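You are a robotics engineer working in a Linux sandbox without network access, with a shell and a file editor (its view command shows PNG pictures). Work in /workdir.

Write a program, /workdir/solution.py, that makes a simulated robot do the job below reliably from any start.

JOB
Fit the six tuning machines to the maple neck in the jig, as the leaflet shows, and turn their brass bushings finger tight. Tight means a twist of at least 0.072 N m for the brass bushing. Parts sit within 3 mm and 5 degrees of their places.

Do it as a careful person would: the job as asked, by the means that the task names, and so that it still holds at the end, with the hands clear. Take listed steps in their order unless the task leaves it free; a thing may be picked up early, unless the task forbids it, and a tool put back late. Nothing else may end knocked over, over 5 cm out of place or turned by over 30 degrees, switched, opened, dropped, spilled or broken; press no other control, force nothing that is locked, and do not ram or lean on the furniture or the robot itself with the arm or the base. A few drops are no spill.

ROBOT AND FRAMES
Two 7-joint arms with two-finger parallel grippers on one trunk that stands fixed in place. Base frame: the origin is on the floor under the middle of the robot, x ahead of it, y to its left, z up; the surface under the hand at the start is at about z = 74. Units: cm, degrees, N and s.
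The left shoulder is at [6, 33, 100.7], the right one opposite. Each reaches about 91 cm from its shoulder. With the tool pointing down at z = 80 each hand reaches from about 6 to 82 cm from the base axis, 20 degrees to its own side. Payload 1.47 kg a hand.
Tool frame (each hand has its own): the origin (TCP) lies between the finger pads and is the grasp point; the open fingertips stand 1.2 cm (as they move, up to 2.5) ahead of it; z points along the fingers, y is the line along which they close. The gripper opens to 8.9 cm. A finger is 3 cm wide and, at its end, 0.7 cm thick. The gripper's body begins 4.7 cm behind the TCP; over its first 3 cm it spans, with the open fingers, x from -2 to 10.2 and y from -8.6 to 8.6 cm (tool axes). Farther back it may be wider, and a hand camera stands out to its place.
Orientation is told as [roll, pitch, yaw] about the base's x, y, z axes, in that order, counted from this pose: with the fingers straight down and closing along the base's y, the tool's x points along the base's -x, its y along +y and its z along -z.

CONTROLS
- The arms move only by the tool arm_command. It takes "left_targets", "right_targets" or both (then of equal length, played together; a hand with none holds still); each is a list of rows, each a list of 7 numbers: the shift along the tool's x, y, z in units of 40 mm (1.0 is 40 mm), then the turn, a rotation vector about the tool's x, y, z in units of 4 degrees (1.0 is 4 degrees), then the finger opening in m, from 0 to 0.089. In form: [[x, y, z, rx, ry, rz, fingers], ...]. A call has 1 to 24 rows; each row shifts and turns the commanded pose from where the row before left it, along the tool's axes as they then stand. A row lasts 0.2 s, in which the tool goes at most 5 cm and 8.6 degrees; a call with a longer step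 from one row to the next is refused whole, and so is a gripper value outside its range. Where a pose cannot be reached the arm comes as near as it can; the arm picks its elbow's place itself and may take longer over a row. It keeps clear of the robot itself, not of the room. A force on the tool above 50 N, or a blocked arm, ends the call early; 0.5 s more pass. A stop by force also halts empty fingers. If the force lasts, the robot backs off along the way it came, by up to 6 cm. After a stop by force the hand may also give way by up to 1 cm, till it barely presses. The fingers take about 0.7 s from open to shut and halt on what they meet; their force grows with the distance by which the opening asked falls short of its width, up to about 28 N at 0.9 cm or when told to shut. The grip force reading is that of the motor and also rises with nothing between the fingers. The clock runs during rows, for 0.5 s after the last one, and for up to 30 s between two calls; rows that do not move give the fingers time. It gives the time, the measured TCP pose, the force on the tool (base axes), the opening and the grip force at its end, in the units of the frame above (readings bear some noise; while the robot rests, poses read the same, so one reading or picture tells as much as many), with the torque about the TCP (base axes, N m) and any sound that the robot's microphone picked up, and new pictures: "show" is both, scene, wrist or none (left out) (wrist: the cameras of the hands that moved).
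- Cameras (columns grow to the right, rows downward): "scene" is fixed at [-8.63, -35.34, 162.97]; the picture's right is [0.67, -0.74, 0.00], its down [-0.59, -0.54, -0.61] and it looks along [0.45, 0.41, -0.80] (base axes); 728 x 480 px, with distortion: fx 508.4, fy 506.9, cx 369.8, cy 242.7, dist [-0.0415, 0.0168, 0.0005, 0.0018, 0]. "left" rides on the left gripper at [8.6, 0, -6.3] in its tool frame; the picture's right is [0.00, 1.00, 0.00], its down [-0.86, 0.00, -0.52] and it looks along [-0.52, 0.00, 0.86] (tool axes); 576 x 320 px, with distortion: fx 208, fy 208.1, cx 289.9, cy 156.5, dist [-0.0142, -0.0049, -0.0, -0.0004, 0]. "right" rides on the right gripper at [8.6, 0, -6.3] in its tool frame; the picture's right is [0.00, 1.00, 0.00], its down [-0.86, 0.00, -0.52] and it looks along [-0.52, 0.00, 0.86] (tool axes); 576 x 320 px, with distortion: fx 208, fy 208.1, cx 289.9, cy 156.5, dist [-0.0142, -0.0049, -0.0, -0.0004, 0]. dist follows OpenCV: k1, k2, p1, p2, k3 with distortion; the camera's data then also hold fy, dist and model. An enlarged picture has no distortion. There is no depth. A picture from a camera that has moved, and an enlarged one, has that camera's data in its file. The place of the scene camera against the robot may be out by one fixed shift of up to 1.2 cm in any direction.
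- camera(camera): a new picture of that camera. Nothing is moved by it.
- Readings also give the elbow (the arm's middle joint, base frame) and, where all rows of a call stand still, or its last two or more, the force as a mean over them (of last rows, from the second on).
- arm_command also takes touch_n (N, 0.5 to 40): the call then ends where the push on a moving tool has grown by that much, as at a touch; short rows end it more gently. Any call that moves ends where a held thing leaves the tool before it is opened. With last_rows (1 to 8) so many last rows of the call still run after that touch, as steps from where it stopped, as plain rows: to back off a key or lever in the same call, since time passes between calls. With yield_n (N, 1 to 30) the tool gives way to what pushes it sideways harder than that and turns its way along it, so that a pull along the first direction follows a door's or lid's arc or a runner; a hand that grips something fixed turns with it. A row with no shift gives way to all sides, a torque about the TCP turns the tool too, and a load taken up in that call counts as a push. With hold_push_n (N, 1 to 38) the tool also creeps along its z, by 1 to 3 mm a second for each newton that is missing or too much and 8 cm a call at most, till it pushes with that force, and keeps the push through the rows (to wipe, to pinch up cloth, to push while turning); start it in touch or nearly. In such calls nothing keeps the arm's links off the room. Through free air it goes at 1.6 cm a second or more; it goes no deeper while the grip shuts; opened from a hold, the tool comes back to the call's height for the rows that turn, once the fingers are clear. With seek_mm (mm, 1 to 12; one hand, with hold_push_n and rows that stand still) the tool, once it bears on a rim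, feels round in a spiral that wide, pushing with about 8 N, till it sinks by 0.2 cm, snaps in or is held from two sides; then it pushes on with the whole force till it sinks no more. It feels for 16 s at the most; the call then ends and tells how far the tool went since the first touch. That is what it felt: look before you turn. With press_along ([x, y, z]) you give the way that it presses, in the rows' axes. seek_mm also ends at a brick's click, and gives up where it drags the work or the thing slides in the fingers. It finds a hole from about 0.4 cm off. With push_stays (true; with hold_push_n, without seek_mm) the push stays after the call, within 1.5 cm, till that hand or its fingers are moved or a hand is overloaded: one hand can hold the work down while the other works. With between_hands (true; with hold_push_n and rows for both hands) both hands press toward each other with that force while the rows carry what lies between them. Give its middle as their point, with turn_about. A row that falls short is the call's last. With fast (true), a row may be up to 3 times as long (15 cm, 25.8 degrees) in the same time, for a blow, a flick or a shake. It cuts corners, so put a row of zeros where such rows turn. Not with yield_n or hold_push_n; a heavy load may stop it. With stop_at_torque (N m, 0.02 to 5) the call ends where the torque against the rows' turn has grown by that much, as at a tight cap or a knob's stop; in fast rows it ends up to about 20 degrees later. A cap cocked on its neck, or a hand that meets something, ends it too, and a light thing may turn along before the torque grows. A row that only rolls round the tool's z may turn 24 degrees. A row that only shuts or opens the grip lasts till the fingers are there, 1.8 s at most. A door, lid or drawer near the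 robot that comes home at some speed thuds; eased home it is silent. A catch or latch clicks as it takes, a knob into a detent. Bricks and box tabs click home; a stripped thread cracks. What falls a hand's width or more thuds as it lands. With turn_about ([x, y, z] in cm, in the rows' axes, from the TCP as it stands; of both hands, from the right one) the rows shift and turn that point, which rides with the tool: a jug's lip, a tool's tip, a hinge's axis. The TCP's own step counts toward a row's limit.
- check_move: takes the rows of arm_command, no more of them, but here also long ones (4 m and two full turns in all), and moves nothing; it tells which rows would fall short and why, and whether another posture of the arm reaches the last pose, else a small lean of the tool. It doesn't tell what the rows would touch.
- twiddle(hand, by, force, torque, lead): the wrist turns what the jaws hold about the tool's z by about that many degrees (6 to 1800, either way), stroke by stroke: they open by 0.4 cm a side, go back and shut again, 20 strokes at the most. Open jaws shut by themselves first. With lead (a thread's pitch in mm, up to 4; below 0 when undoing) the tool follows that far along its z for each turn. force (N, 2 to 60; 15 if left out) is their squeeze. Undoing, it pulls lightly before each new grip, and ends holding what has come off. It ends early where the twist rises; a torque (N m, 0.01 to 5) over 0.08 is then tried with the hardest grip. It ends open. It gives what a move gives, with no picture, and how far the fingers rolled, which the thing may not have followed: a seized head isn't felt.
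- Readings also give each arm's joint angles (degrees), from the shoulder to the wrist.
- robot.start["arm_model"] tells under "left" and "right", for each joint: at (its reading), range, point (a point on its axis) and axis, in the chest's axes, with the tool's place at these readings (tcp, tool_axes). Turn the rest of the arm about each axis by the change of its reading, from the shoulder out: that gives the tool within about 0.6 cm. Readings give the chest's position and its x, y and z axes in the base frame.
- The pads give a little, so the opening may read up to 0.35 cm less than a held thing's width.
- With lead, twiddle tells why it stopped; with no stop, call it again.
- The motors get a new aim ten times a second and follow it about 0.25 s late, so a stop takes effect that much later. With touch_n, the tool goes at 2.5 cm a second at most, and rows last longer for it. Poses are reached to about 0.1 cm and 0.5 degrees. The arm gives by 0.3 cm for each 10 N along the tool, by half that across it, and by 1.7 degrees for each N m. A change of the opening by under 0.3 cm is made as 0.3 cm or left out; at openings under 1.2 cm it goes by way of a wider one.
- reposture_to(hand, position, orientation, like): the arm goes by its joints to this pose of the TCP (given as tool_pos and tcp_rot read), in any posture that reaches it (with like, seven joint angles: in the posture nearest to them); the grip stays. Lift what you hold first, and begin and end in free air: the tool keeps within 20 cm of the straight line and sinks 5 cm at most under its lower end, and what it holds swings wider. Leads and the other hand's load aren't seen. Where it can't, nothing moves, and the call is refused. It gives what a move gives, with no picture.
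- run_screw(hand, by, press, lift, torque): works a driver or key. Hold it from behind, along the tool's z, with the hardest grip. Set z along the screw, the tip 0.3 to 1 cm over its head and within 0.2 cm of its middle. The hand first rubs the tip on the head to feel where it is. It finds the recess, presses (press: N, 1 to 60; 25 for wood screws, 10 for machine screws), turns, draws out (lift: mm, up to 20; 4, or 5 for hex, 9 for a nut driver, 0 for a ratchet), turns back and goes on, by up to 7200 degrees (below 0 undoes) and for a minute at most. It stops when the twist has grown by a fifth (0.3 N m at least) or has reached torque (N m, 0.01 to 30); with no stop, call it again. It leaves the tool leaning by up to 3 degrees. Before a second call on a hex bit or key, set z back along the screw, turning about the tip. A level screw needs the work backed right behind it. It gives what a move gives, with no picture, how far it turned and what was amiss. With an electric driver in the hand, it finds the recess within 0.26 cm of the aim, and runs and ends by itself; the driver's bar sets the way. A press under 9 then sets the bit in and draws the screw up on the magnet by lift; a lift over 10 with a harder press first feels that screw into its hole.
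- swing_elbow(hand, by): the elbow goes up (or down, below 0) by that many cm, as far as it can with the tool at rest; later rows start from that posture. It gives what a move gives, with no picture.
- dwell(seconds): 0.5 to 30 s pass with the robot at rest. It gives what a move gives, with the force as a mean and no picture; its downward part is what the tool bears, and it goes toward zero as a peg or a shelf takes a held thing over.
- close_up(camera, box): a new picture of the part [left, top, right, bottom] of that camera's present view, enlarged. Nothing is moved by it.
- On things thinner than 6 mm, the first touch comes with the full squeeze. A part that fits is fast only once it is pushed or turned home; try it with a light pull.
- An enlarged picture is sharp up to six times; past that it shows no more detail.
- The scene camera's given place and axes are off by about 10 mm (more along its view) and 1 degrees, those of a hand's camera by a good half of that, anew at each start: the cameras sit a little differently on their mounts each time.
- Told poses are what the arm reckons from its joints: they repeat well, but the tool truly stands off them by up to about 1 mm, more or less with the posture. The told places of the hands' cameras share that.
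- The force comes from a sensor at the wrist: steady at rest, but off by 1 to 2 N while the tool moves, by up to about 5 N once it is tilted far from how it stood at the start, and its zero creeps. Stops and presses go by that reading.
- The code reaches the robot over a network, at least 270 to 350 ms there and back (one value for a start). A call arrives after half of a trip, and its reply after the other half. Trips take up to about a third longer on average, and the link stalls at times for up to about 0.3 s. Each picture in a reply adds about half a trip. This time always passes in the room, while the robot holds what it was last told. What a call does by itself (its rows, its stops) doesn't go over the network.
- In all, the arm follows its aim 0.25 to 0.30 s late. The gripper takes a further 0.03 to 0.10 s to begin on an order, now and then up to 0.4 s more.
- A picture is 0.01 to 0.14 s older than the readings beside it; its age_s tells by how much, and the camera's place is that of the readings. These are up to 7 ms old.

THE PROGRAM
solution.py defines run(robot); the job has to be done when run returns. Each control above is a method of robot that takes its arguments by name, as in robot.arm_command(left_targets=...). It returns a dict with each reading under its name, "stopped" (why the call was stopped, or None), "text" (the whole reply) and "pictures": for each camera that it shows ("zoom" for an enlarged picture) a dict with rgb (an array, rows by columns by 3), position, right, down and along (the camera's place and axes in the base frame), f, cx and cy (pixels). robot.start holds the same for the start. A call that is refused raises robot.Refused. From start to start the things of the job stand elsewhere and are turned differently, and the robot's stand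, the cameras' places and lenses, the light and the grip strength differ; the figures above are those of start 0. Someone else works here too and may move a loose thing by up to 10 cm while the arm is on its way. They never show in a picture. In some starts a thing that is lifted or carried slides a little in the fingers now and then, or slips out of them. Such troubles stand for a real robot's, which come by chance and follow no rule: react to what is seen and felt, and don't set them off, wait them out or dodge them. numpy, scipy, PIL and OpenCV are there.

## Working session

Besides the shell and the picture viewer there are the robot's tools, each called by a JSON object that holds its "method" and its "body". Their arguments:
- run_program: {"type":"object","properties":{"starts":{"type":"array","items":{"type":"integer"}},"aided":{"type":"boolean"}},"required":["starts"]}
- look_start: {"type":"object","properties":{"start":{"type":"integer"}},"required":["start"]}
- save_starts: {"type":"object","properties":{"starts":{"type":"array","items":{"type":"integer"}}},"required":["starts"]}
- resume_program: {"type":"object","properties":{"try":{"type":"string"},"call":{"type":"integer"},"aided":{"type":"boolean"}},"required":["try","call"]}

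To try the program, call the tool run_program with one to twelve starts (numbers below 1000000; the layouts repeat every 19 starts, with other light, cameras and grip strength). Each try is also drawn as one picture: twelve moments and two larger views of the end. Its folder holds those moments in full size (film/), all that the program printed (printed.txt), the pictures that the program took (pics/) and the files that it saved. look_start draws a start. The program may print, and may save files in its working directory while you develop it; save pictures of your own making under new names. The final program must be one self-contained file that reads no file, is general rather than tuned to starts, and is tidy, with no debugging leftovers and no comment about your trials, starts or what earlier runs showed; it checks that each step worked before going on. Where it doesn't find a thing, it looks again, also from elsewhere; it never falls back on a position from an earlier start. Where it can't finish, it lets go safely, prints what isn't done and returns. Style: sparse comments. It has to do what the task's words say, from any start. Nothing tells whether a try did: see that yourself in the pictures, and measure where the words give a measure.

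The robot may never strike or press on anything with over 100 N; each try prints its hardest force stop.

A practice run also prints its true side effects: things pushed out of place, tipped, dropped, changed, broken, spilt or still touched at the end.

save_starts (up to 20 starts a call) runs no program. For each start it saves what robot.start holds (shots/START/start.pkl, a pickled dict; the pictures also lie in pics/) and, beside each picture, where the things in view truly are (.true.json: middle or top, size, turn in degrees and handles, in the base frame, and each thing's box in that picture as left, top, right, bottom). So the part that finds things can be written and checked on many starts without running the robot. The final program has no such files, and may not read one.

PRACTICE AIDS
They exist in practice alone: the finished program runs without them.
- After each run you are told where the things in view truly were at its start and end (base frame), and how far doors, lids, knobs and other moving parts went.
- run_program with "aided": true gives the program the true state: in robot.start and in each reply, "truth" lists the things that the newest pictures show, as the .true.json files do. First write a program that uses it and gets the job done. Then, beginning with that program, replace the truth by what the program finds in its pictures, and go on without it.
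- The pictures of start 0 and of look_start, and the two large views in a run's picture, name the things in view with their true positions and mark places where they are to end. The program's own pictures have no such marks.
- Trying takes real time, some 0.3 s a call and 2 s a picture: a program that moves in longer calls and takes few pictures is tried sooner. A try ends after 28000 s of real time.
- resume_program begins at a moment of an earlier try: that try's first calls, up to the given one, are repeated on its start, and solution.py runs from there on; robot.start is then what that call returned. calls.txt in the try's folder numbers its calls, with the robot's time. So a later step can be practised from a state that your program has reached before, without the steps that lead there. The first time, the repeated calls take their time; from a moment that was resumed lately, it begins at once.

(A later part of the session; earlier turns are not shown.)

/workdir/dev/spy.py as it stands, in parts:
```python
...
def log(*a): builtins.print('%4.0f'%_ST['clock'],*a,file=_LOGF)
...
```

{"method": "run_program", "body": {"starts": [0,2,8], "aided": true}}

```text
start 0: the program ran to its end; ended at 485 s after 288 calls; force stops 0; side effects: none; picture: runs/017_start0/film.png
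truly, at the start (base frame, cm): maple neck middle [30.7, 23.9, 75.4], turned -93.0 degrees; tuning machine middle [38.6, -10.4, 75.9], turned 80.0 degrees; tuning machine middle [23.8, -32.4, 75.9], turned 95.0 degrees; tuning machine middle [66.8, -18.4, 75.9], turned 140.0 degrees; tuning machine middle [54.3, -31.7, 75.9], turned -34.0 degrees; tuning machine middle [57.4, -8.9, 75.9], turned 169.0 degrees; tuning machine middle [50.5, -15.1, 75.9], turned 114.0 degrees; brass bushing middle [42.7, -33.1, 74.7], turned 171.0 degrees; brass bushing middle [41.7, -16.6, 74.7], turned -98.0 degrees; brass bushing middle [22.4, -4.9, 74.7], turned -60.0 degrees; brass bushing middle [42.1, -27.1, 74.7], turned 109.0 degrees; brass bushing middle [23.0, 13.6, 74.7], turned 94.0 degrees; brass bushing middle [42.1, -20.3, 74.7], turned -83.0 degrees; leaflet middle [63.5, 23.2, 87.3], turned -88.0 degrees; small peg board middle [28.5, -16.0, 74.9], turned -90.0 degrees
truly, at the end (base frame, cm): maple neck middle [30.7, 23.9, 75.4], turned -93.0 degrees; tuning machine middle [47.1, -0.8, 78.3], turned -89.0 degrees; tuning machine middle [23.8, -32.4, 75.9], turned 95.0 degrees; tuning machine middle [39.9, 7.2, 78.3], turned 91.0 degrees; tuning machine middle [39.9, 3.4, 78.3], turned 91.0 degrees; tuning machine middle [47.1, 6.7, 78.3], turned -89.0 degrees; tuning machine middle [47.1, 2.9, 78.3], turned -90.0 degrees; brass bushing middle [42.7, -33.1, 74.7], turned 171.0 degrees; brass bushing middle [41.7, -16.6, 74.7], turned -98.0 degrees; brass bushing middle [22.4, -4.9, 74.7], turned -60.0 degrees; brass bushing middle [42.1, -27.1, 74.7], turned 109.0 degrees; brass bushing middle [23.0, 13.6, 74.7], turned 94.0 degrees; brass bushing middle [42.1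, -20.3, 74.7], turned -83.0 degrees; small peg board middle [28.5, -16.0, 74.9], turned -90.0 degrees
144 a tuning machine has moved; trying again
156 a tuning machine is not where it was; trying again
395 the right arm stopped (it fell short); trying again
410 the right arm stopped (it fell short); trying again
423 the right arm did not get where it was sent (it fell short); trying again
437 the right arm did not get where it was sent (it fell short); trying again
450 the right arm did not get where it was sent (it fell short); trying again
465 the right arm stopped (it fell short); trying again
479 the right arm stopped (it fell short); trying again
483 a step failed again and again; not done: tuning machine 6, the neck, bushing 1, bushing 2, bushing 3, bushing 4, bushing 5, bushing 6
clock 485 real 382

start 2: the program ran to its end; ended at 1925 s after 1035 calls; force stops 0; side effects: none; picture: runs/017_start2/film.png
truly, at the start (base frame, cm): maple neck middle [36.6, 26.5, 75.4], turned -94.0 degrees; tuning machine middle [51.0, -10.6, 75.9], turned 14.0 degrees; tuning machine middle [53.7, -2.2, 75.9], turned 138.0 degrees; tuning machine middle [49.9, -24.6, 75.9], turned -47.0 degrees; tuning machine middle [67.0, -8.9, 75.9], turned 16.0 degrees; tuning machine middle [37.1, -27.3, 75.9], turned 98.0 degrees; tuning machine middle [43.1, -10.5, 75.9], turned -131.0 degrees; brass bushing middle [30.4, -24.1, 74.7], turned 126.0 degrees; brass bushing middle [37.4, -5.5, 75.7], turned -46.0 degrees; brass bushing middle [26.9, 14.8, 74.7], turned -63.0 degrees; brass bushing middle [38.7, -21.5, 74.7], turned -87.0 degrees; brass bushing middle [26.0, 9.5, 74.7], turned -59.0 degrees; brass bushing middle [44.1, -25.7, 74.7],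 turned -63.0 degrees; leaflet middle [69.1, 18.0, 87.3], turned -91.0 degrees; small peg board middle [34.1, -11.2, 74.9], turned -86.0 degrees
truly, at the end (base frame, cm): maple neck middle [48.5, 29.6, 79.0], turned -90.0 degrees; tuning machine middle [52.1, 7.9, 78.3], turned -93.0 degrees; tuning machine middle [52.1, 11.7, 78.3], turned -93.0 degrees; tuning machine middle [44.9, 12.3, 78.3], turned 87.0 degrees; tuning machine middle [44.9, 8.5, 78.3], turned 87.0 degrees; tuning machine middle [44.9, 4.7, 78.3], turned 88.0 degrees; tuning machine middle [52.1, 4.1, 78.3], turned -92.0 degrees; brass bushing middle [46.4, 4.4, 78.9], turned -50.0 degrees; brass bushing middle [50.6, 12.0, 78.9], turned 131.0 degrees; brass bushing middle [50.6, 4.4, 78.9], turned 134.0 degrees; brass bushing middle [46.4, 12.0, 78.9], turned -173.0 degrees; brass bushing middle [50.6, 8.2, 78.9], turned 132.0 degrees; brass bushing middle [46.4, 8.2, 78.9], turned -168.0 degrees
740 the bushing is not tight; trying again
1335 the bushing is not tight; trying again
1354 the fingers do not hold the bushing; trying again
1610 a bushing has moved; trying again
1621 a bushing is not where it was; trying again
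1794 the bushing is not tight; trying again
1824 the fingers do not hold the bushing; trying again
clock 1925 real 2134

start 8: the program ran to its end; ended at 566 s after 305 calls; force stops 0; side effects: none; picture: runs/017_start8/film.png
truly, at the start (base frame, cm): maple neck middle [32.6, 39.8, 75.4], turned -85.0 degrees; tuning machine middle [50.6, 0.5, 75.9], turned 163.0 degrees; tuning machine middle [34.1, 4.3, 75.9], turned -93.0 degrees; tuning machine middle [55.2, -19.5, 75.9], turned 113.0 degrees; tuning machine middle [64.1, -2.9, 75.9], turned -168.0 degrees; tuning machine middle [38.0, -21.8, 75.9], turned -118.0 degrees; tuning machine middle [29.1, -19.3, 75.9], turned 27.0 degrees; brass bushing middle [44.7, -14.0, 74.7], turned 69.0 degrees; brass bushing middle [50.7, -10.2, 74.7], turned -156.0 degrees; brass bushing middle [43.4, -4.1, 74.7], turned 2.0 degrees; brass bushing middle [40.1, 7.5, 74.7], turned 33.0 degrees; brass bushing middle [48.4, -17.0, 74.7], turned -97.0 degrees; brass bushing middle [53.9, -5.1, 74.7], turned 69.0 degrees; leaflet middle [68.6, 28.1, 87.3], turned -89.0 degrees; small peg board middle [33.5, -6.0, 74.9], turned -90.0 degrees
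truly, at the end (base frame, cm): maple neck middle [48.5, 34.6, 79.0], turned -90.0 degrees; tuning machine middle [52.1, 16.8, 78.3], turned -89.0 degrees; tuning machine middle [52.1, 12.9, 78.3], turned -89.0 degrees; tuning machine middle [44.9, 17.2, 78.3], turned 91.0 degrees; tuning machine middle [52.1, 9.1, 78.3], turned -90.0 degrees; tuning machine middle [44.9, 13.4, 78.3], turned 90.0 degrees; tuning machine middle [44.9, 9.6, 78.3], turned 90.0 degrees; brass bushing middle [44.7, -14.0, 74.7], turned 69.0 degrees; brass bushing middle [50.7, -10.2, 74.7], turned -156.0 degrees; brass bushing middle [44.7, 4.6, 74.8], turned 75.0 degrees; brass bushing middle [40.1, 7.5, 74.7], turned 33.0 degrees; brass bushing middle [48.4, -17.0, 74.7], turned -97.0 degrees; brass bushing middle [56.7, -4.5, 74.7], turned 141.0 degrees
443 a bushing cannot be got at; trying again
456 a bushing cannot be got at; trying again
485 the bushing slipped out of the fingers; trying again
497 a bushing cannot be got at; trying again
521 the fingers missed the bushing; trying again
532 a bushing is not where it was; trying again
557 the fingers missed the bushing; trying again
562 a step failed again and again; not done: bushing 1, bushing 2, bushing 3, bushing 4, bushing 5, bushing 6
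clock 566 real 447
```

```bash
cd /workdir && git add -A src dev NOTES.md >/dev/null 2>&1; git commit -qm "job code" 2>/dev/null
cd runs; grep -E "CAL|PARTS|STEP" 017_start*/log.txt | cut -c1-420; echo; awk '/STEP fit_tuner \(2/,/STEP fit_tuner \(3/' 017_start2/log.txt | cut -c1-200
```

```text
017_start0/log.txt:   0 STEP get_bearings () call 0 real 0
017_start0/log.txt: 134 CAL left [-0.68  0.15  0.32 -0.34 -0.24 -0.33] [43.5   3.22 73.94] y-0.1 t0.0
017_start0/log.txt: 134 CAL right [-0.29 -0.17  0.79  0.02  0.18  0.49] [43.51  3.13 74.07] y-0.1 t0.0
017_start0/log.txt: 134 PARTS [('t', [24.0, -32.6], np.float64(0.83)), ('b', [42.7, -33.2], np.float64(0.95)), ('b', [42.1, -27.1], np.float64(0.94)), ('t', [54.2, -32.0], np.float64(0.88)), ('t', [67.0, -18.3], np.float64(0.94)), ('t', [50.7, -15.1], np.float64(0.91)), ('b', [42.1, -20.3], np.float64(0.96)), ('b', [41.7, -16.6], np.float64(0.95)), ('t', [38.9, -10.6], np.float64(0.89)), ('b', [22.4, -5.0], np.float6
017_start0/log.txt: 134 STEP fit_tuner (0,) call 63 real 95
017_start0/log.txt: 212 STEP fit_tuner (1,) call 107 real 160
017_start0/log.txt: 248 STEP fit_tuner (2,) call 130 real 194
017_start0/log.txt: 287 STEP fit_tuner (3,) call 154 real 228
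017_start0/log.txt: 348 STEP fit_tuner (4,) call 191 real 289
017_start0/log.txt: 382 STEP fit_tuner (5,) call 213 real 310
017_start2/log.txt:   0 STEP get_bearings () call 0 real 0
017_start2/log.txt: 154 CAL left [-0.12  0.44  1.31 -0.23  0.1  -0.56] [48.57  8.22 74.07] y-0.0 t0.0
017_start2/log.txt: 154 CAL right [-0.21 -0.08  0.26 -0.04 -0.33 -0.3 ] [48.48  8.22 74.1 ] y-0.0 t0.0
017_start2/log.txt: 154 PARTS [('t', [37.4, -27.1], np.float64(0.61)), ('t', [50.9, -10.8], np.float64(0.9)), ('t', [49.7, -24.6], np.float64(0.86)), ('b', [30.4, -24.2], np.float64(0.9)), ('b', [44.1, -25.7], np.float64(0.87)), ('t', [42.9, -10.3], np.float64(0.92)), ('b', [37.3, -5.3], np.float64(0.93)), ('t', [53.8, -1.9], np.float64(0.91)), ('t', [67.1, -9.0], np.float64(0.46)), ('b', [26.0, 9.5], np.float64(0.93
017_start2/log.txt: 154 STEP fit_tuner (0,) call 78 real 110
017_start2/log.txt: 202 STEP fit_tuner (1,) call 104 real 155
017_start2/log.txt: 243 STEP fit_tuner (2,) call 132 real 193
017_start2/log.txt: 277 STEP fit_tuner (3,) call 154 real 222
017_start2/log.txt: 319 STEP fit_tuner (4,) call 180 real 263
017_start2/log.txt: 359 STEP fit_tuner (5,) call 201 real 300
017_start2/log.txt: 395 STEP lay_neck () call 225 real 322
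017_start2/log.txt: 452 STEP fit_bushing (0,) call 257 real 366
017_start2/log.txt: 670 STEP fit_bushing (1,) call 376 real 648
017_start2/log.txt: 901 STEP fit_bushing (2,) call 493 real 888
017_start2/log.txt:1104 STEP fit_bushing (3,) call 607 real 1106
017_start2/log.txt:1382 STEP fit_bushing (4,) call 753 real 1440
017_start2/log.txt:1592 STEP fit_bushing (5,) call 869 real 1713
017_start8/log.txt:   0 STEP get_bearings () call 0 real 0
017_start8/log.txt: 130 CAL left [ 0.38 -0.3   0.4  -0.29 -0.37  0.12] [48.49 13.31 74.06] y0.0 t0.0
017_start8/log.txt: 130 CAL right [ 0.15 -0.34  0.22  0.31  0.27  0.29] [48.39 13.22 74.24] y0.1 t0.0
017_start8/log.txt: 130 PARTS [('t', [29.1, -19.5], np.float64(0.92)), ('t', [37.7, -21.5], np.float64(0.91)), ('b', [48.2, -17.0], np.float64(0.94)), ('t', [55.3, -19.5], np.float64(0.93)), ('t', [50.7, 0.8], np.float64(0.91)), ('t', [64.0, -2.6], np.float64(0.88)), ('b', [44.5, -14.0], np.float64(0.96)), ('b', [50.5, -10.2], np.float64(0.95)), ('b', [43.3, -4.1], np.float64(0.94)), ('b', [53.7, -5.1], np.float64(0.
017_start8/log.txt: 130 STEP fit_tuner (0,) call 57 real 92
017_start8/log.txt: 172 STEP fit_tuner (1,) call 79 real 126
017_start8/log.txt: 208 STEP fit_tuner (2,) call 101 real 160
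017_start8/log.txt: 245 STEP fit_tuner (3,) call 124 real 193
017_start8/log.txt: 279 STEP fit_tuner (4,) call 146 real 223
017_start8/log.txt: 322 STEP fit_tuner (5,) call 169 real 263
017_start8/log.txt: 364 STEP lay_neck () call 193 real 299
017_start8/log.txt: 428 STEP fit_bushing (0,) call 229 real 341

 243 STEP fit_tuner (2,) call 132 real 193
 246    mv r [ 42.36 -11.57  85.39] [81.9 -0.1 -0.3] u-129 J 64 1 -33 137 0 42 128 w 1.8 F [-0.5, -0.3, 0.0] M [0.05, -0.06, 0.0] miss [-0.03 -0.04 -0.06] 
 246   pic 48 inspect
 250    mv r [ 44.08 -11.1   85.41] [161.7  -0.   -0.1] u-48 J 58 4 -28 133 3 43 46 w 1.8 F [-0.6, -0.4, 0.0] M [0.06, -0.08, -0.01] miss [ 0.07 -0.02 -0.04] 
 250   pic 49 inspect
 250   identify tuning machine [48, 49] 0.93 [42.11 -9.39 74.13] y-130.7 t0.5 foot 74.12
 254    mv r [42.09 -9.35 81.76] [-130.5   -0.2   -0.1] u16 J 59 8 -26 136 6 37 -21 w 1.8 F [-0.4, -0.5, 0.4] M [0.07, -0.05, 0.0] miss [-0.02  0.03  0.03] 
 254   pic 50 pick
 254   fit pick [50] 0.95 [42.1  -9.42 74.1 ] y-130.1 t0.0 d [ 0.   -0.03  0.  ] [-0.  -0.   0.6]
 256    mv r [42.1  -9.45 81.02] [-130.6   -0.2   -0.1] u16 J 59 9 -26 136 7 36 -21 w 1.8 F [-0.3, -0.2, 0.3] M [0.04, -0.04, -0.01] miss [-0.   -0.03 -0.01] 
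 258    mv r [42.15 -9.44 78.68] [-130.1   -0.2   -0.1] u17 J 58 13 -24 136 10 32 -24 w 1.8 F [-0.4, 0.1, 0.1] M [-0.01, -0.05, -0.01] miss [ 0.05 -0.02 -0.05] 
 259    mv r [42.15 -9.45 78.7 ] [-130.1    0.     0.4] u16 J 58 12 -24 137 9 32 -23 w 0.57 F [-0.4, -0.4, 0.1] M [0.05, -0.06, -0.01] miss [ 0.02 -0.02 -0.  ] 
 260    mv r [42.11 -9.45 81.73] [-130.1    0.1    0.1] u17 J 59 8 -26 136 5 37 -21 w 0.57 F [-0.6, -0.1, -0.2] M [0.03, -0.07, -0.02] miss [-0.03 -0.01  0.03] 
 262    mv r [50.58  4.41 86.15] [-90.2   0.    0.2] u50 J 52 28 -14 98 8 55 -55 w 0.57 F [-0.3, -0.4, -0.1] M [0.05, -0.04, -0.01] miss [ 0.01 -0.02  0.05] 
 262   truth ('tuni', [52.0, 4.2, 83.3], -91.0, 0)
 262   pic 51 fit_tuner
 262   fit gauge [51] 0.94 [50.56  4.43 81.51] y-89.8 t0.1 d [-0.   -0.01 -0.  ] [-0.2  0.  -0.4]
 264    mv r [50.6   4.38 85.7 ] [-90.2   0.1   0.2] u50 J 52 28 -14 98 8 54 -55 w 0.57 F [-0.2, -0.3, -0.2] M [0.05, -0.03, -0.01] miss [ 0.01 -0.06 -0.  ] 
 267    mv r [50.59  4.5  82.03] [-90.2   0.1   0.2] u50 J 53 32 -15 100 10 50 -56 w 0.57 F [-0.2, -0.1, -0.1] M [0.02, -0.02, -0.01] miss [-0.    0.06  0.03] 
 267   truth ('tuni', [52.1, 4.2, 79.3], -91.0, 0)
 267   pic 52 fit_tuner
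 267   fit gauge [52] 0.95 [50.65  4.47 77.43] y-90.1 t0.4 d [ 0.  0. -0.] [-0.1  0.2  0.3]
 267   fit sight_jig [52] 0.97 [48.52  8.19 74.1 ] y-0.2 t0.0 d [ 0.04 -0.03  0.  ] [-0.   0.  -0.1]
 269    mv r [50.67  4.37 81.91] [-90.2  -0.4   0. ] u50 J 53 32 -15 99 10 50 -56 w 0.57 F [-0.7, -0.1, -0.3] M [0.03, -0.09, 0.0] miss [ 0.04 -0.04  0.05] 
 270    mv r [50.66  4.39 81.92] [-90.2  -0.4   0. ] u50 J 53 32 -15 99 10 50 -56 w 0.57 F [-0.5, -0.3, -0.1] M [0.05, -0.07, 0.0] miss [ 0.03 -0.02  0.06] 
 271    mv r [50.58  4.42 81.78] [-90.2  -0.4   0. ] u49 J 53 32 -15 99 10 50 -56 w 0.57 F [-0.5, -0.1, 0.0] M [0.01, -0.07, 0.0] miss [-0.05  0.01 -0.08] 
 274    mv r [50.6   4.41 81.14] [-90.2   0.1   0.2] u50 J 53 33 -15 100 10 48 -57 w 0.57 F [-0.4, -0.4, 0.6] M [0.04, -0.04, 0.0] miss [-0.03  0.    0.43] ["stopped in row 9 (right hand): the force o
 276    mv r [50.6   4.41 81.14] [-90.2   0.1   0.2] u50 J 53 33 -15 100 10 48 -57 w 1.8 F [-0.4, -0.4, 0.3] M [0.06, -0.05, 0.0] miss [0. 0. 0.] 
 277    mv r [50.62  4.42 84.55] [-90.2   0.    0.2] u50 J 53 30 -15 99 9 53 -56 w 1.8 F [-0.7, -0.3, -0.1] M [0.04, -0.08, -0.01] miss [ 0.02  0.01 -0.09] 
 277   pic 53 fit_tuner
 277   fit sight_jig [53] 1.00 [48.52  8.18 74.1 ] y-0.1 t0.0 d [ 0.04 -0.05  0.  ] [-0.  -0.  -0.1]
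 277   fit seated [53] 0.96 [50.66  4.41 76.49] y-90.5 t0.9 d [0.04 0.01 0.  ] [ 0.8 -0.5 -0.4]
 277 STEP fit_tuner (3,) call 154 real 222
```

```bash
cd /workdir/runs; awk '/STEP fit_tuner \(5/,/PRINT/' 017_start0/log.txt | cut -c1-200; echo; awk '/STEP lay_neck/,/STEP fit_bushing/' 017_start2/log.txt | cut -c1-220
```

```text
 382 STEP fit_tuner (5,) call 213 real 310
 386    mv r [ 23.35 -31.34  85.79] [-48.7   0.3   0.4] u127 J 7 -66 -3 180 -3 66 -124 w 1.79 F [-0.6, -0.6, 0.2] M [0.09, -0.08, 0.0] miss [ 0.11 -0.01 -0.12] 
 386   pic 66 inspect
 389    mv r [ 25.27 -31.69  85.9 ] [-128.6   -0.2   -0.2] u47 J -9 -58 16 177 15 62 -59 w 1.79 F [-0.5, -0.4, 0.6] M [0.04, -0.08, 0.02] miss [ 0.13 -0.06 -0.01] 
 389   pic 67 inspect
 389   identify tuning machine [66, 67] 0.96 [ 25.33 -32.57  74.11] y94.3 t0.2 foot 74.11
 392    mv r [ 25.37 -32.6   81.73] [-85.8  -0.1  -0.3] u93 J -11 -50 19 181 19 49 -105 w 1.79 F [-0.3, -0.5, 0.7] M [0.05, -0.05, 0.02] miss [ 0.04 -0.03  0.03] 
 392   pic 68 pick
 392   fit pick [68] 0.74 [ 25.31 -32.42  74.07] y97.5 t0.0 d [-0.03  0.07 -0.  ] [-0.  -0.   3.2]
 394    mv r [ 25.34 -32.56  81.47] [-84.6  -0.1  -0.3] u94 J -14 -50 24 181 24 50 -109 w 1.79 F [-0.6, -0.6, 0.7] M [0.09, -0.11, 0.01] miss [ 0.03 -0.14  0.47] ["right hand out of reach, approached 
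 395    mv r [ 25.35 -32.57  81.36] [-84.6  -0.1  -0.2] u94 J -14 -50 24 181 24 49 -109 w 1.79 F [-0.5, -0.7, 0.6] M [0.09, -0.08, 0.01] miss [ 0.04 -0.15  2.66] ["right hand out of reach, approached 
 395 PRINT the right arm stopped (it fell short); trying again

 395 STEP lay_neck () call 225 real 322
 400    mv r [ 27.18 -45.22 104.91] [-89.8   0.1   0. ] u120 J 6 -53 -23 141 -18 90 -98 w 1.8 F [-0.2, -0.1, 0.1] M [0.02, -0.03, -0.01] miss [ 0.18 -0.22 -0.09] 
 404    mv l [34.47  4.49 91.15] [75.1 10.5  0. ] u-72 J 10 -13 30 140 22 49 -79 w 2.16 F [-0.3, 0.8, -0.9] M [-0.16, -0.03, 0.02] miss [0.03 0.05 0.24] 
 404   pic 73 pick_neck
 409    mv l [37.81 48.12 90.92] [75.  10.3 -0.1] u-139 J -14 -13 -15 140 5 60 -136 w 2.16 F [0.0, 0.4, -0.6] M [-0.09, 0.01, 0.01] miss [ 0.03 -0.19  0.02] 
 409   pic 74 pick_neck
 409   fit pick_neck [73, 74] 0.98 [35.08  5.12 74.05] y-4.3 t0.0 d [ 0.13 -0.18 -0.04] [0.  0.  0.1]
 412    mv l [36.75 25.16 93.13] [89.8  8.1  0.1] u-87 J -3 -30 12 150 16 59 -92 w 2.16 F [-0.2, 0.8, -0.2] M [-0.14, -0.03, 0.01] miss [-0.01  0.06  0.01] 
 412   pic 75 pick_neck
 414    mv l [36.81 28.46 85.97] [85.9  0.2  0.4] u-86 J -8 -22 16 157 9 45 -93 w 6.39 F [0.0, 0.5, -0.7] M [-0.1, 0.0, 0.01] miss [-0.02  0.11  0.02] 
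 414   pic 76 pick_neck
 414   fit pick_neck [76] 0.88 [35.03  4.88 74.03] y-4.4 t0.0 d [-0.01 -0.25 -0.03] [-0.   0.  -0.1]
 416    mv l [36.85 28.09 79.96] [85.5 -0.3 -0.1] u-85 J -8 -11 19 160 6 30 -90 w 6.39 F [-0.3, 0.6, -0.6] M [-0.12, -0.04, 0.01] miss [ 0.03 -0.02  0.03] 
 418    mv l [36.85 28.14 76.97] [85.5 -0.3 -0.2] u-85 J -10 -4 19 161 3 22 -87 w 6.39 F [0.1, 0.3, -0.5] M [-0.07, 0.01, 0.0] miss [0.03 0.03 0.04] 
 420    mv l [36.84 28.16 76.94] [85.6  0.  -0.1] u-85 J -9 -4 19 161 3 22 -88 w 4.71 F [0.1, 0.8, -0.6] M [-0.2, -0.02, -0.01] miss [ 0.01  0.04 -0.01] 
 422    mv l [36.82 28.1  78.92] [85.5  0.   0. ] u-85 J -8 -9 18 161 6 28 -90 w 4.71 F [-0.4, 0.6, -5.2] M [-0.12, -0.06, 0.0] miss [-0.02 -0.04 -0.02] 
 425    mv l [48.53 31.6  85.84] [89.8  0.1 -0. ] u-88 J -12 1 14 135 0 44 -88 w 4.71 F [0.0, 0.6, -5.5] M [-0.13, 0.0, 0.0] miss [-0.05  0.03  0.06] 
 431    mv r [48.12  9.71 91.16] [90.2 12.   0.2] u-142 J 21 44 44 73 -35 86 155 w 8.01 F [-0.7, -0.3, -0.1] M [0.04, -0.08, 0.02] miss [ 0.01 -0.07 -0.08] 
 431   truth ('mapl', [48.5, 29.9, 84.2], -90.0, 0)
 431   pic 77 lay_neck
 431   truth ('mapl', [48.5, 29.9, 84.2], -90.0, 0)
 431   pic 78 sight_neck
 431   fit sight_jig [78] 0.99 [48.47  8.21 74.1 ] y-0.0 t0.0 d [-0.01 -0.02 -0.  ] [-0.  0.  0.]
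 431   truth ('mapl', [48.5, 29.9, 84.2], -90.0, 0)
 431   pic 79 sight_neck
 431   fit sight_neck [78, 79] 0.85 [48.8   8.49 82.78] y0.4 t0.4 d [ 0.09  0.22 -0.01] [ 0.5 -0.2  0.6]
 434    mv l [48.42 31.31 85.48] [89.8  0.1 -0. ] u-88 J -12 1 14 136 0 43 -88 w 4.71 F [-0.2, 0.5, -5.1] M [-0.1, -0.04, 0.0] miss [-0.06 -0.04 -0.01] 
 436    mv l [48.48 31.38 85.15] [89.3  0.6  0.2] u-89 J -12 2 14 136 0 43 -89 w 4.71 F [-0.3, 0.4, -5.0] M [-0.08, -0.05, 0.01] miss [-0.    0.03 -0.04] 
 436   truth ('mapl', [48.5, 29.7, 83.6], -91.0, 0)
 436   pic 80 sight_neck
 436   fit sight_jig [80] 0.98 [48.47  8.21 74.1 ] y-0.0 t0.0 d [-0.01 -0.02 -0.  ] [-0. -0.  0.]
 436   truth ('mapl', [48.5, 29.7, 83.6], -91.0, 0)
 436   pic 81 sight_neck
 436   fit sight_neck [80, 81] 0.83 [48.35  8.28 82.29] y-0.5 t0.2 d [0.01 0.04 0.04] [ 0.1  0.1 -0.5]
 439    mv l [48.49 31.25 83.53] [89.8  0.6  0.2] u-89 J -12 4 14 136 0 40 -88 w 4.71 F [-0.3, 0.6, -5.0] M [-0.12, -0.04, 0.01] miss [ 0.01 -0.07 -0.02] 
 439   truth ('mapl', [48.5, 29.6, 82.0], -90.0, 0)
 439   pic 82 sight_neck
 439   fit sight_jig [82] 0.98 [48.47  8.21 74.1 ] y-0.0 t0.0 d [-0.01 -0.02 -0.  ] [-0.  0. -0.]
 439   truth ('mapl', [48.5, 29.6, 82.0], -90.0, 0)
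 439   pic 83 sight_neck
 439   fit sight_neck [82, 83] 0.87 [48.55  8.16 80.67] y-0.1 t0.3 d [ 0.01  0.01 -0.02] [-0.   0.1 -0. ]
 442    mv l [48.49 31.26 83.62] [89.8  0.6  0.2] u-89 J -12 4 14 136 0 40 -88 w 4.71 F [-0.1, 0.5, -5.1] M [-0.11, -0.02, 0.01] miss [ 0.02 -0.04  0.05] 
 443    mv l [48.48 31.25 83.58] [89.8  0.3 -0.5] u-88 J -12 3 14 137 -1 39 -87 w 4.71 F [-0.3, 0.5, -5.1] M [-0.11, -0.05, 0.0] miss [ 0.01 -0.05  0.01] 
 444    mv l [48.48 31.28 83.62] [89.8  0.8 -0.3] u-89 J -12 3 14 137 0 39 -88 w 4.71 F [-0.1, 0.7, -5.1] M [-0.13, -0.02, 0.01] miss [ 0.01 -0.02  0.05] 
 449    mv l [48.55 31.3  80.58] [89.9  0.6 -0.1] u-89 J -11 8 13 138 -2 34 -86 w 4.71 F [-0.4, 0.6, -3.2] M [-0.13, -0.07, 0.04] miss [ 0.08 -0.    0.51] ["stopped in row 18 (left hand): the force on the tool changed by
 450    mv l [48.5  31.25 80.55] [89.9  0.6 -0.1] u-88 J -11 8 13 138 -2 34 -86 w 6.99 F [-0.3, 0.6, -0.6] M [-0.12, -0.05, 0.0] miss [-0.05 -0.05 -0.03] 
 452    mv l [48.5  31.25 88.55] [89.9  0.6 -0.2] u-88 J -11 -2 13 134 2 48 -89 w 6.99 F [-0.4, 0.4, -0.7] M [-0.09, -0.07, -0.01] miss [-0.02 -0.02 -0.02] 
 452   truth ('mapl', [48.6, 29.6, 79.0], -90.0, 0)
 452   pic 84 lay_neck
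 452   fit sight_jig [84] 0.97 [48.47  8.2  74.1 ] y-0.0 t0.0 d [-0.01 -0.02 -0.  ] [-0.  0. -0.]
 452   fit lay_neck [84] 0.90 [48.54  8.15 77.65] y0.0 t0.4 d [ 0.07 -0.05 -0.05] [0.1 0.4 0.1]
 452 STEP fit_bushing (0,) call 257 real 366
```

```bash
cd /workdir/runs; awk '/STEP fit_bushing \(0/,/STEP fit_bushing \(1/' 017_start2/log.txt | cut -c1-260 | sed 's/J [-0-9 ]* w/w/' | awk 'NR<48 || NR>118'; echo;  grep -B7 -A1 PRINT 017_start2/log.txt | sed 's/J [-0-9 ]* w/w/' | cut -c1-330 | head -50
```

```text
 452 STEP fit_bushing (0,) call 257 real 366
 456    mv l [ 27.05  44.94 105.1 ] [90.2 -0.3  0. ] u-119 w 6.99 F [-0.4, 0.3, -0.6] M [-0.07, -0.07, 0.0] miss [ 0.05 -0.06  0.1 ] 
 459    mv r [37.05 -6.6  85.14] [91.6 -0.1 -0. ] u-129 w 8.01 F [0.0, -0.1, 0.0] M [0.02, 0.0, 0.0] miss [ 0.07 -0.02 -0.03] 
 459   truth ('mapl', [48.6, 29.6, 79.0], -90.0, 0)
 459   pic 85 inspect
 462    mv r [ 34.01 -21.97 101.96] [91.6 -0.2  0. ] u-110 w 8.01 F [-0.1, -0.3, 0.1] M [0.06, 0.0, 0.0] miss [ 0.01  0.03 -0.04] 
 463    mv r [ 34.02 -22.01 102.06] [91.6 -0.1 -0. ] u-110 w 8.01 F [0.0, -0.7, -0.2] M [0.11, 0.0, 0.01] miss [ 0.02 -0.01  0.06] 
 466    mv r [38.54 -5.8  85.08] [171.6   0.    0.2] u-48 w 8.01 F [-0.1, -0.2, 0.0] M [0.05, -0.02, 0.0] miss [ 0.04  0.06 -0.09] 
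 466   truth ('mapl', [48.6, 29.6, 79.0], -90.0, 0)
 466   pic 86 inspect
 466   identify bushing [85, 86] 0.69 [37.13 -5.51 74.75] y165.0 t0.6 foot 74.75
 471    mv r [37.12 -5.57 81.64] [165.    0.   -0.3] u-56 w 2.31 F [-0.2, -0.5, 0.0] M [0.07, -0.02, 0.0] miss [-0.01 -0.05 -0.04] 
 471   truth ('mapl', [48.6, 29.6, 79.0], -90.0, 0)
 471   pic 87 pick
 471   fit pick [87] 0.97 [37.36 -5.52 75.1 ] y163.9 t0.0 d [ 0.22 -0.01 -0.  ] [-0.  -0.  -1.1]
 473    mv r [37.38 -5.53 80.99] [164.   -0.1   0.2] u-57 w 2.31 F [0.1, -0.4, 0.1] M [0.06, 0.0, -0.01] miss [ 0.02 -0.01  0.01] 
 475    mv r [37.33 -5.51 78.69] [164.   -0.1   0.3] u-57 w 2.31 F [-0.1, -0.5, 0.2] M [0.08, -0.01, 0.0] miss [-0.03  0.01  0.01] 
 476    mv r [37.34 -5.52 78.67] [164.    0.   -0.3] u-57 w 1.2 F [0.0, -0.3, -0.1] M [0.06, 0.01, 0.0] miss [-0.   -0.   -0.01] 
 478    mv r [37.32 -5.56 81.73] [164.    0.   -0.3] u-57 w 1.2 F [-0.1, -0.3, -0.2] M [0.05, -0.01, 0.0] miss [-0.02 -0.04  0.05] 
 484    mv r [49.66 10.61 85.42] [-16.   -0.1  -0.3] u119 w 1.2 F [-0.4, -0.2, 0.0] M [0.04, -0.06, 0.0] miss [ 0.12 -0.   -0.05] 
 485    mv r [50.59 12.04 85.39] [ 0.  -0.1 -0.3] u134 w 1.2 F [-0.3, -0.4, -0.2] M [0.07, -0.04, 0.0] miss [-0.01  0.02 -0.08] 
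 485   truth ('mapl', [48.6, 29.6, 79.0], -90.0, 0) ('bras', [50.6, 12.0, 82.5], 150.0, 0)
 485   pic 88 start_bushing
 485   fit gauge [88] 1.00 [50.62 12.06 81.87] y-0.1 t0.1 d [-0.01 -0.02  0.  ] [ 0.1  0.1 -0. ]
 485   fit start_bushing [88] 0.90 [50.6  12.02 77.7 ] y-0.0 t0.0 d [ 0.02 -0.01  0.  ] [-0.  0.  0.]
 487    mv r [50.63 12.14 84.22] [0.  0.  0.2] u135 w 1.2 F [0.1, 0.0, 0.3] M [0.01, 0.02, 0.0] miss [0.03 0.1  0.05] 
 488    mv r [50.56 12.   84.17] [ 0.  -0.1  0.1] u135 w 1.2 F [-0.3, -0.5, 0.0] M [0.08, -0.04, 0.0] miss [-0.04 -0.04 -0.  ] 
 489    mv r [50.57 12.01 84.17] [ 0.  -0.1  0.2] u135 w 1.2 F [-0.1, -0.5, 0.1] M [0.08, 0.0, 0.0] miss [-0.03 -0.03 -0.  ] 
 491    mv r [50.7  12.01 84.22] [ 0.   0.1 -0.3] u135 w 1.2 F [-0.1, -0.5, -0.1] M [0.09, -0.01, 0.01] miss [ 0.1  -0.03  0.05] 
 494    mv r [50.62 12.03 82.39] [ 0.   0.1 -0.3] u135 w 1.2 F [-0.4, -0.5, 0.2] M [0.11, -0.02, 0.0] miss [ 0.02 -0.01  0.37] ["stopped in row 13 (right hand): the force on the tool changed by as much as was asked; the commanded pose
 496    mv r [50.61 12.03 82.39] [ 0.   0.1 -0.3] u135 w 2.04 F [-0.1, -0.5, 0.0] M [0.07, -0.02, 0.0] miss [-0.01  0.    0.  ] 
 497    mv r [50.61 12.02 82.39] [ 0.  -0.1  0.2] u135 w 2.04 F [-0.1, -0.2, 0.0] M [0.04, -0.01, 0.0] miss [ 0.01  0.   -0.06] 
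 498    mv r [50.61 12.02 82.39] [ 0.  -0.1  0.2] u135 w 1.2 F [-0.2, -0.4, -0.2] M [0.07, -0.02, 0.0] miss [ 0.    0.   -0.03] 
 500    mv r [50.56 11.98 82.37] [-120.3    0.2   -0.1] u15 w 1.2 F [0.3, -0.2, 0.0] M [0.08, 0.0, 0.01] miss [-0.05 -0.04 -0.03] 
 502    mv r [50.63 12.04 82.45] [-120.2    0.3   -0.1] u15 w 1.95 F [-0.2, -0.5, 0.2] M [0.07, -0.02, 0.0] miss [0.05 0.04 0.06] 
 504    mv r [50.63 12.05 82.46] [0.1 0.  0.2] u135 w 1.95 F [0.2, -0.3, -0.1] M [0.04, 0.02, 0.0] miss [0.02 0.03 0.04] 
 505    mv r [50.63 12.04 82.48] [0.1 0.  0.2] u135 w 1.95 F [0.1, -0.4, 0.0] M [0.06, 0.02, 0.0] miss [0.03 0.02 0.07] 
 506    mv r [50.63 12.04 82.42] [0.1 0.  0.3] u135 w 1.2 F [0.1, -0.8, 1.0] M [0.12, 0.01, 0.0] miss [ 0.01  0.01 -0.03] 
 509    mv r [50.56 11.96 82.39] [-120.     0.1   -0.2] u15 w 1.2 F [-0.3, -0.5, 0.0] M [0.04, 0.01, -0.01] miss [-0.06 -0.07 -0.04] 
 510    mv r [50.58 11.98 82.4 ] [-119.9    0.1   -0.2] u15 w 1.95 F [0.2, -0.3, 0.1] M [0.06, 0.03, 0.0] miss [-0.01 -0.02 -0.01] 
 512    mv r [50.62 12.08 82.41] [ 0.1 -0.1  0. ] u135 w 1.95 F [-0.3, -0.5, -0.1] M [0.07, -0.05, 0.0] miss [0.03 0.09 0.  ] 
 514    mv r [50.64 12.03 82.41] [-0.2 -0.1  0. ] u134 w 1.95 F [-0.1, -0.5, -0.1] M [0.08, -0.02, 0.0] miss [0.04 0.01 0.03] 
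 515    mv r [50.64 12.03 82.41] [-0.2 -0.1  0. ] u134 w 1.2 F [-0.2, -0.5, -0.2] M [0.08, -0.03, 0.0] miss [0.02 0.01 0.01] 
 517    mv r [50.56 11.99 82.37] [-120.2    0.1    0.1] u14 w 1.2 F [-1.2, -0.5, 0.5] M [0.06, 0.0, 0.01] miss [-0.07 -0.04 -0.03] 
 518    mv r [50.61 11.97 82.41] [-120.     0.1    0. ] u15 w 1.95 F [0.0, -0.4, 0.0] M [0.06, -0.01, 0.0] miss [ 0.01 -0.04  0.02] 
 520    mv r [50.6  12.03 82.45] [0.1 0.2 0.2] u135 w 1.95 F [-0.3, -0.3, 0.2] M [0.05, -0.06, -0.01] miss [-0.    0.04  0.05] 
 522    mv r [50.64 12.   82.32] [-0.2  0.2  0.1] u135 w 1.95 F [-0.2, -0.4, 0.2] M [0.06, -0.02, 0.0] miss [ 0.04 -0.02 -0.03] 
 648    mv r [50.56 11.98 81.87] [-120.    -0.1    0. ] u15 w 1.2 F [-0.1, -0.6, 0.0] M [0.12, 0.02, 0.02] miss [-0.07 -0.03 -0.01] 
 649    mv r [50.59 11.98 81.89] [-119.9   -0.1    0. ] u15 w 1.95 F [-0.2, -0.5, 0.1] M [0.07, -0.02, 0.0] miss [-0.01 -0.01  0.01] 
 652    mv r [50.6  11.97 81.91] [ 0.1  0.  -0.1] u135 w 1.95 F [-0.2, -0.5, -0.1] M [0.06, -0.04, 0.01] miss [ 0.01 -0.02  0.03] 
 653    mv r [50.61 11.97 81.78] [ 0.1  0.  -0.1] u135 w 1.95 F [-0.1, -0.3, 0.1] M [0.05, -0.01, 0.0] miss [ 0.01 -0.05 -0.07] 
 654    mv r [50.65 12.02 81.8 ] [ 0.1  0.  -0.1] u135 w 1.2 F [1.0, 0.8, -0.2] M [0.04, -0.01, -0.01] miss [ 0.04  0.03 -0.01] 
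 656    mv r [50.64 12.01 81.8 ] [-5.7  0.  -0.1] u129 w 1.2 F [-0.4, 0.2, 0.3] M [0.05, -0.05, -0.05] miss [ 0.01  0.   -0.01] ['stopped in row 2 (right hand): the torque grew by the amount asked; the commanded pose is now the measur
 657    mv r [50.64 12.01 81.8 ] [-5.7  0.  -0.1] u129 w 1.95 F [-0.2, -0.5, 0.1] M [0.08, -0.02, 0.0] miss [0. 0. 0.] 
 669    mv r [50.65 12.01 81.82] [-18.8   0.   -0.1] u116 w 1.92 F [0.0, -0.7, -0.1] M [0.1, 0.01, 0.0] miss  ['fingers rolled: 1.0', 'strokes: 2', 'stopped: the twist at the wrist rose to the torque asked for']
 670    mv r [50.63 11.96 84.38] [-18.8   0.    0. ] u116 w 1.92 F [-0.1, -0.2, -0.2] M [0.03, -0.02, 0.0] miss [-0.02 -0.05  0.06] 
 670   truth ('mapl', [48.5, 29.6, 79.0], -90.0, 0) ('bras', [50.6, 12.0, 78.9], 131.0, 0)
 670   pic 89 sight_bushing
 670   fit <genexpr> [89] 0.97 [50.61 12.03 78.27] y-17.3 t0.3 d [0.   0.02 0.01] [ -0.3  -0.2 -17.3]
 670   fit <genexpr> [89] 0.88 [50.62 12.02 78.24] y38.5 t0.3 d [ 0.02  0.01 -0.02] [-0.2  0.2 18.5]
 670   fit <genexpr> [89] 0.88 [50.62 12.03 78.24] y38.6 t0.2 d [ 0.02  0.01 -0.02] [-0.1  0.1 -1.4]
 670 STEP fit_bushing (1,) call 376 real 648

 739    mv r [50.6   8.18 82.39] [103.   -0.2   0.1] u-119 w 1.92 F [-0.1, -0.6, -0.2] M [0.09, -0.01, 0.0] miss  ['fingers rolled: 60.0', 'strokes: 1']
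 740    mv r [50.52  8.12 84.86] [103.   -0.2   0.1] u-120 w 1.92 F [-0.2, -0.7, -0.5] M [0.11, -0.03, 0.01] miss [-0.08 -0.06 -0.03] 
 740   truth ('mapl', [48.5, 29.6, 79.0], -90.0, 0) ('bras', [50.6, 12.0, 78.9], 131.0, 0) ('bras', [50.6, 8.2, 79.4], -106.0, 0)
 740   pic 94 sight_bushing
 740   fit <genexpr> [94] 0.79 [50.57  8.2  78.83] y-8.8 t0.1 d [-0.   -0.    0.57] [ 0.1 -0.  -8.8]
 740   fit <genexpr> [94] 0.52 [50.57  8.21 78.67] y37.0 t0.3 d [0.   0.   0.41] [ 0.3 -0.  17. ]
 740   fit <genexpr> [94] 0.54 [50.57  8.2  78.36] y40.7 t0.2 d [-0.   -0.01  0.11] [0.2 0.1 0.7]
 740 PRINT the bushing is not tight; trying again
 742    mv l [ 27.08  44.94 105.1 ] [90.2 -0.3  0. ] u-119 w 6.99 F [-0.2, 0.2, -0.8] M [-0.06, -0.04, 0.01] miss [ 0.05 -0.03  0.05] 
--
1334    mv r [46.4  11.96 82.16] [112.7  -0.1   0.2] u-115 w 1.29 F [-0.2, -0.5, -0.3] M [0.09, -0.03, 0.01] miss  ['fingers rolled: 60.0', 'strokes: 1']
1335    mv r [46.39 11.96 84.64] [112.7  -0.1   0.2] u-115 w 2.01 F [0.0, -0.5, -0.4] M [0.08, -0.01, 0.0] miss [-0.01  0.   -0.02] 
1335   truth ('mapl', [48.5, 29.6, 79.0], -90.0, 0) ('bras', [50.6, 12.0, 78.9], 131.0, 0) ('bras', [50.6, 4.4, 78.9], 134.0, 0) ('bras', [46.4, 12.0, 78.9], -165.0, 0) ('bras', [50.6, 8.2, 78.9], 131.0, 0)
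1335   pic 106 sight_bushing
1335   fit <genexpr> [106] 0.98 [46.36 12.   78.26] y-14.4 t0.1 d [-0.    0.02 -0.  ] [ -0.1   0.  -14.3]
1335   fit <genexpr> [106] 0.85 [46.37 11.99 78.27] y34.3 t0.1 d [0.   0.01 0.02] [-0.   0.1 14.4]
1335   fit <genexpr> [106] 0.89 [46.36 12.   78.26] y46.0 t0.1 d [-0.    0.02  0.  ] [-0.1  0.1  6.1]
1335 PRINT the bushing is not tight; trying again
1337    mv l [ 27.08  44.94 105.1 ] [90.2 -0.3  0. ] u-119 w 6.99 F [-0.3, 0.4, -0.2] M [-0.08, -0.05, -0.01] miss [ 0.03 -0.02  0.02] 
--
1347   fit <genexpr> [107] 0.97 [46.37 12.01 78.32] y-16.9 t0.1 d [0.01 0.01 0.07] [ 0.  -0.  -2.5]
1347   fit <genexpr> [107] 0.92 [46.37 12.01 78.33] y-11.8 t0.1 d [0.01 0.01 0.07] [ -0.   -0.1 -17.4]
1347   fit <genexpr> [107] 0.84 [46.37 12.02 78.33] y42.7 t0.1 d [0.01 0.02 0.08] [ 0.1 -0.2 17.1]
1349    mv r [46.41 11.94 83.85] [-16.8   0.    0.1] u115 w 2.01 F [0.1, -0.5, -0.2] M [0.08, 0.01, 0.01] miss [ 0.04 -0.07 -0.07] 
1351    mv r [46.4  12.   81.94] [-17.2   0.1   0. ] u115 w 2.01 F [0.0, -0.5, -0.3] M [0.08, 0.0, 0.01] miss [ 0.03 -0.01  0.02] 
1352    mv r [46.4  12.02 81.98] [-17.2   0.1   0.1] u115 w 2.01 F [0.0, -0.5, -0.3] M [0.09, 0.0, 0.01] miss [0.03 0.01 0.06] 
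1354    mv r [46.43 12.03 82.14] [-16.7   0.    0.1] u115 w 0.6 F [0.1, -2.4, 3.4] M [0.07, -0.01, 0.01] miss [0.04 0.01 0.19] 
1354 PRINT the fingers do not hold the bushing; trying again
1355    mv l [ 27.07  44.94 105.1 ] [90.2 -0.3  0. ] u-119 w 6.99 F [-0.2, 0.4, -0.1] M [-0.09, -0.03, -0.01] miss [ 0.   -0.01  0.01] 
--
1604   truth ('mapl', [48.5, 29.6, 79.0], -90.0, 0) ('bras', [50.6, 12.0, 78.9], 131.0, 0) ('bras', [50.6, 4.4, 78.9], 134.0, 0) ('bras', [46.4, 12.0, 78.9], -173.0, 0) ('bras', [50.6, 8.2, 78.9], 131.0, 0) ('bras', [46.4, 8.2, 78.9], -168.0, 0)
1604   pic 116 inspect
1604   identify bushing [115, 116] 1.00 [ 30.45 -24.13  74.13] y97.1 t0.1 foot 74.13
1610    mv r [ 30.47 -24.1   80.6 ] [97.2  0.1  0. ] u-103 w 2.31 F [0.0, -0.3, -0.1] M [0.06, 0.0, 0.0] miss [ 0.03  0.03 -0.08] 
1610   truth ('mapl', [48.5, 29.6, 79.0], -90.0, 0) ('bras', [50.6, 12.0, 78.9], 131.0, 0) ('bras', [50.6, 4.4, 78.9], 134.0, 0) ('bras', [46.4, 12.0, 78.9], -173.0, 0) ('bras', [50.6, 8.2, 78.9], 131.0, 0) ('bras', [46.4, 8.2, 78.9], -168.0, 0)
1610   pic 117 pick
1610   fit pick [117] 0.00 [ 30.44 -24.13  74.1 ] y97.1 t0.0 d [0. 0. 0.] [ 0.  0. -0.]
1610 PRINT a bushing has moved; trying again
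1612    mv l [ 27.08  44.94 105.1 ] [90.2 -0.3  0. ] u-119 w 6.99 F [0.8, 0.0, -0.3] M [-0.02, 0.09, -0.02] miss [ 0.01 -0.    0.01] 
--
1617    mv r [ 29.64 -25.19  85.15] [69.9  0.   0. ] u-128 w 2.31 F [0.2, -0.3, -0.2] M [0.05, 0.04, 0.0] miss [-0.03  0.   -0.02] 
1617   truth ('mapl', [48.5, 29.6, 79.0], -90.0, 0) ('bras', [50.6, 12.0, 78.9], 131.0, 0) ('bras', [50.6, 4.4, 78.9], 134.0, 0) ('bras', [46.4, 12.0, 78.9], -173.0, 0) ('bras', [50.6, 8.2, 78.9], 131.0, 0) ('bras', [46.4, 8.2, 78.9], -168.0, 0)
1617   pic 118 inspect
1621    mv r [ 31.4  -25.08  85.19] [150.1   0.    0. ] u-47 w 2.31 F [-0.1, -0.4, -0.5] M [0.07, -0.01, 0.0] miss [ 0.05 -0.01  0.02] 
1621   truth ('mapl', [48.5, 29.6, 79.0], -90.0, 0) ('bras', [50.6, 12.0, 78.9], 131.0, 0) ('bras', [50.6, 4.4, 78.9], 134.0, 0) ('bras', [46.4, 12.0, 78.9], -173.0, 0) ('bras', [50.6, 8.2, 78.9], 131.0, 0) ('bras', [46.4, 8.2, 78.9], -168.0, 0)
1621   pic 119 inspect
1621   identify bushing [118, 119] 0.00 None 
1621 PRINT a bushing is not where it was; trying again
1623    mv l [ 27.08  44.94 105.1 ] [90.2 -0.3  0. ] u-119 w 6.99 F [0.4, 0.2, -0.4] M [-0.04, 0.04, -0.02] miss [ 0.01 -0.    0.  ] 
--
```

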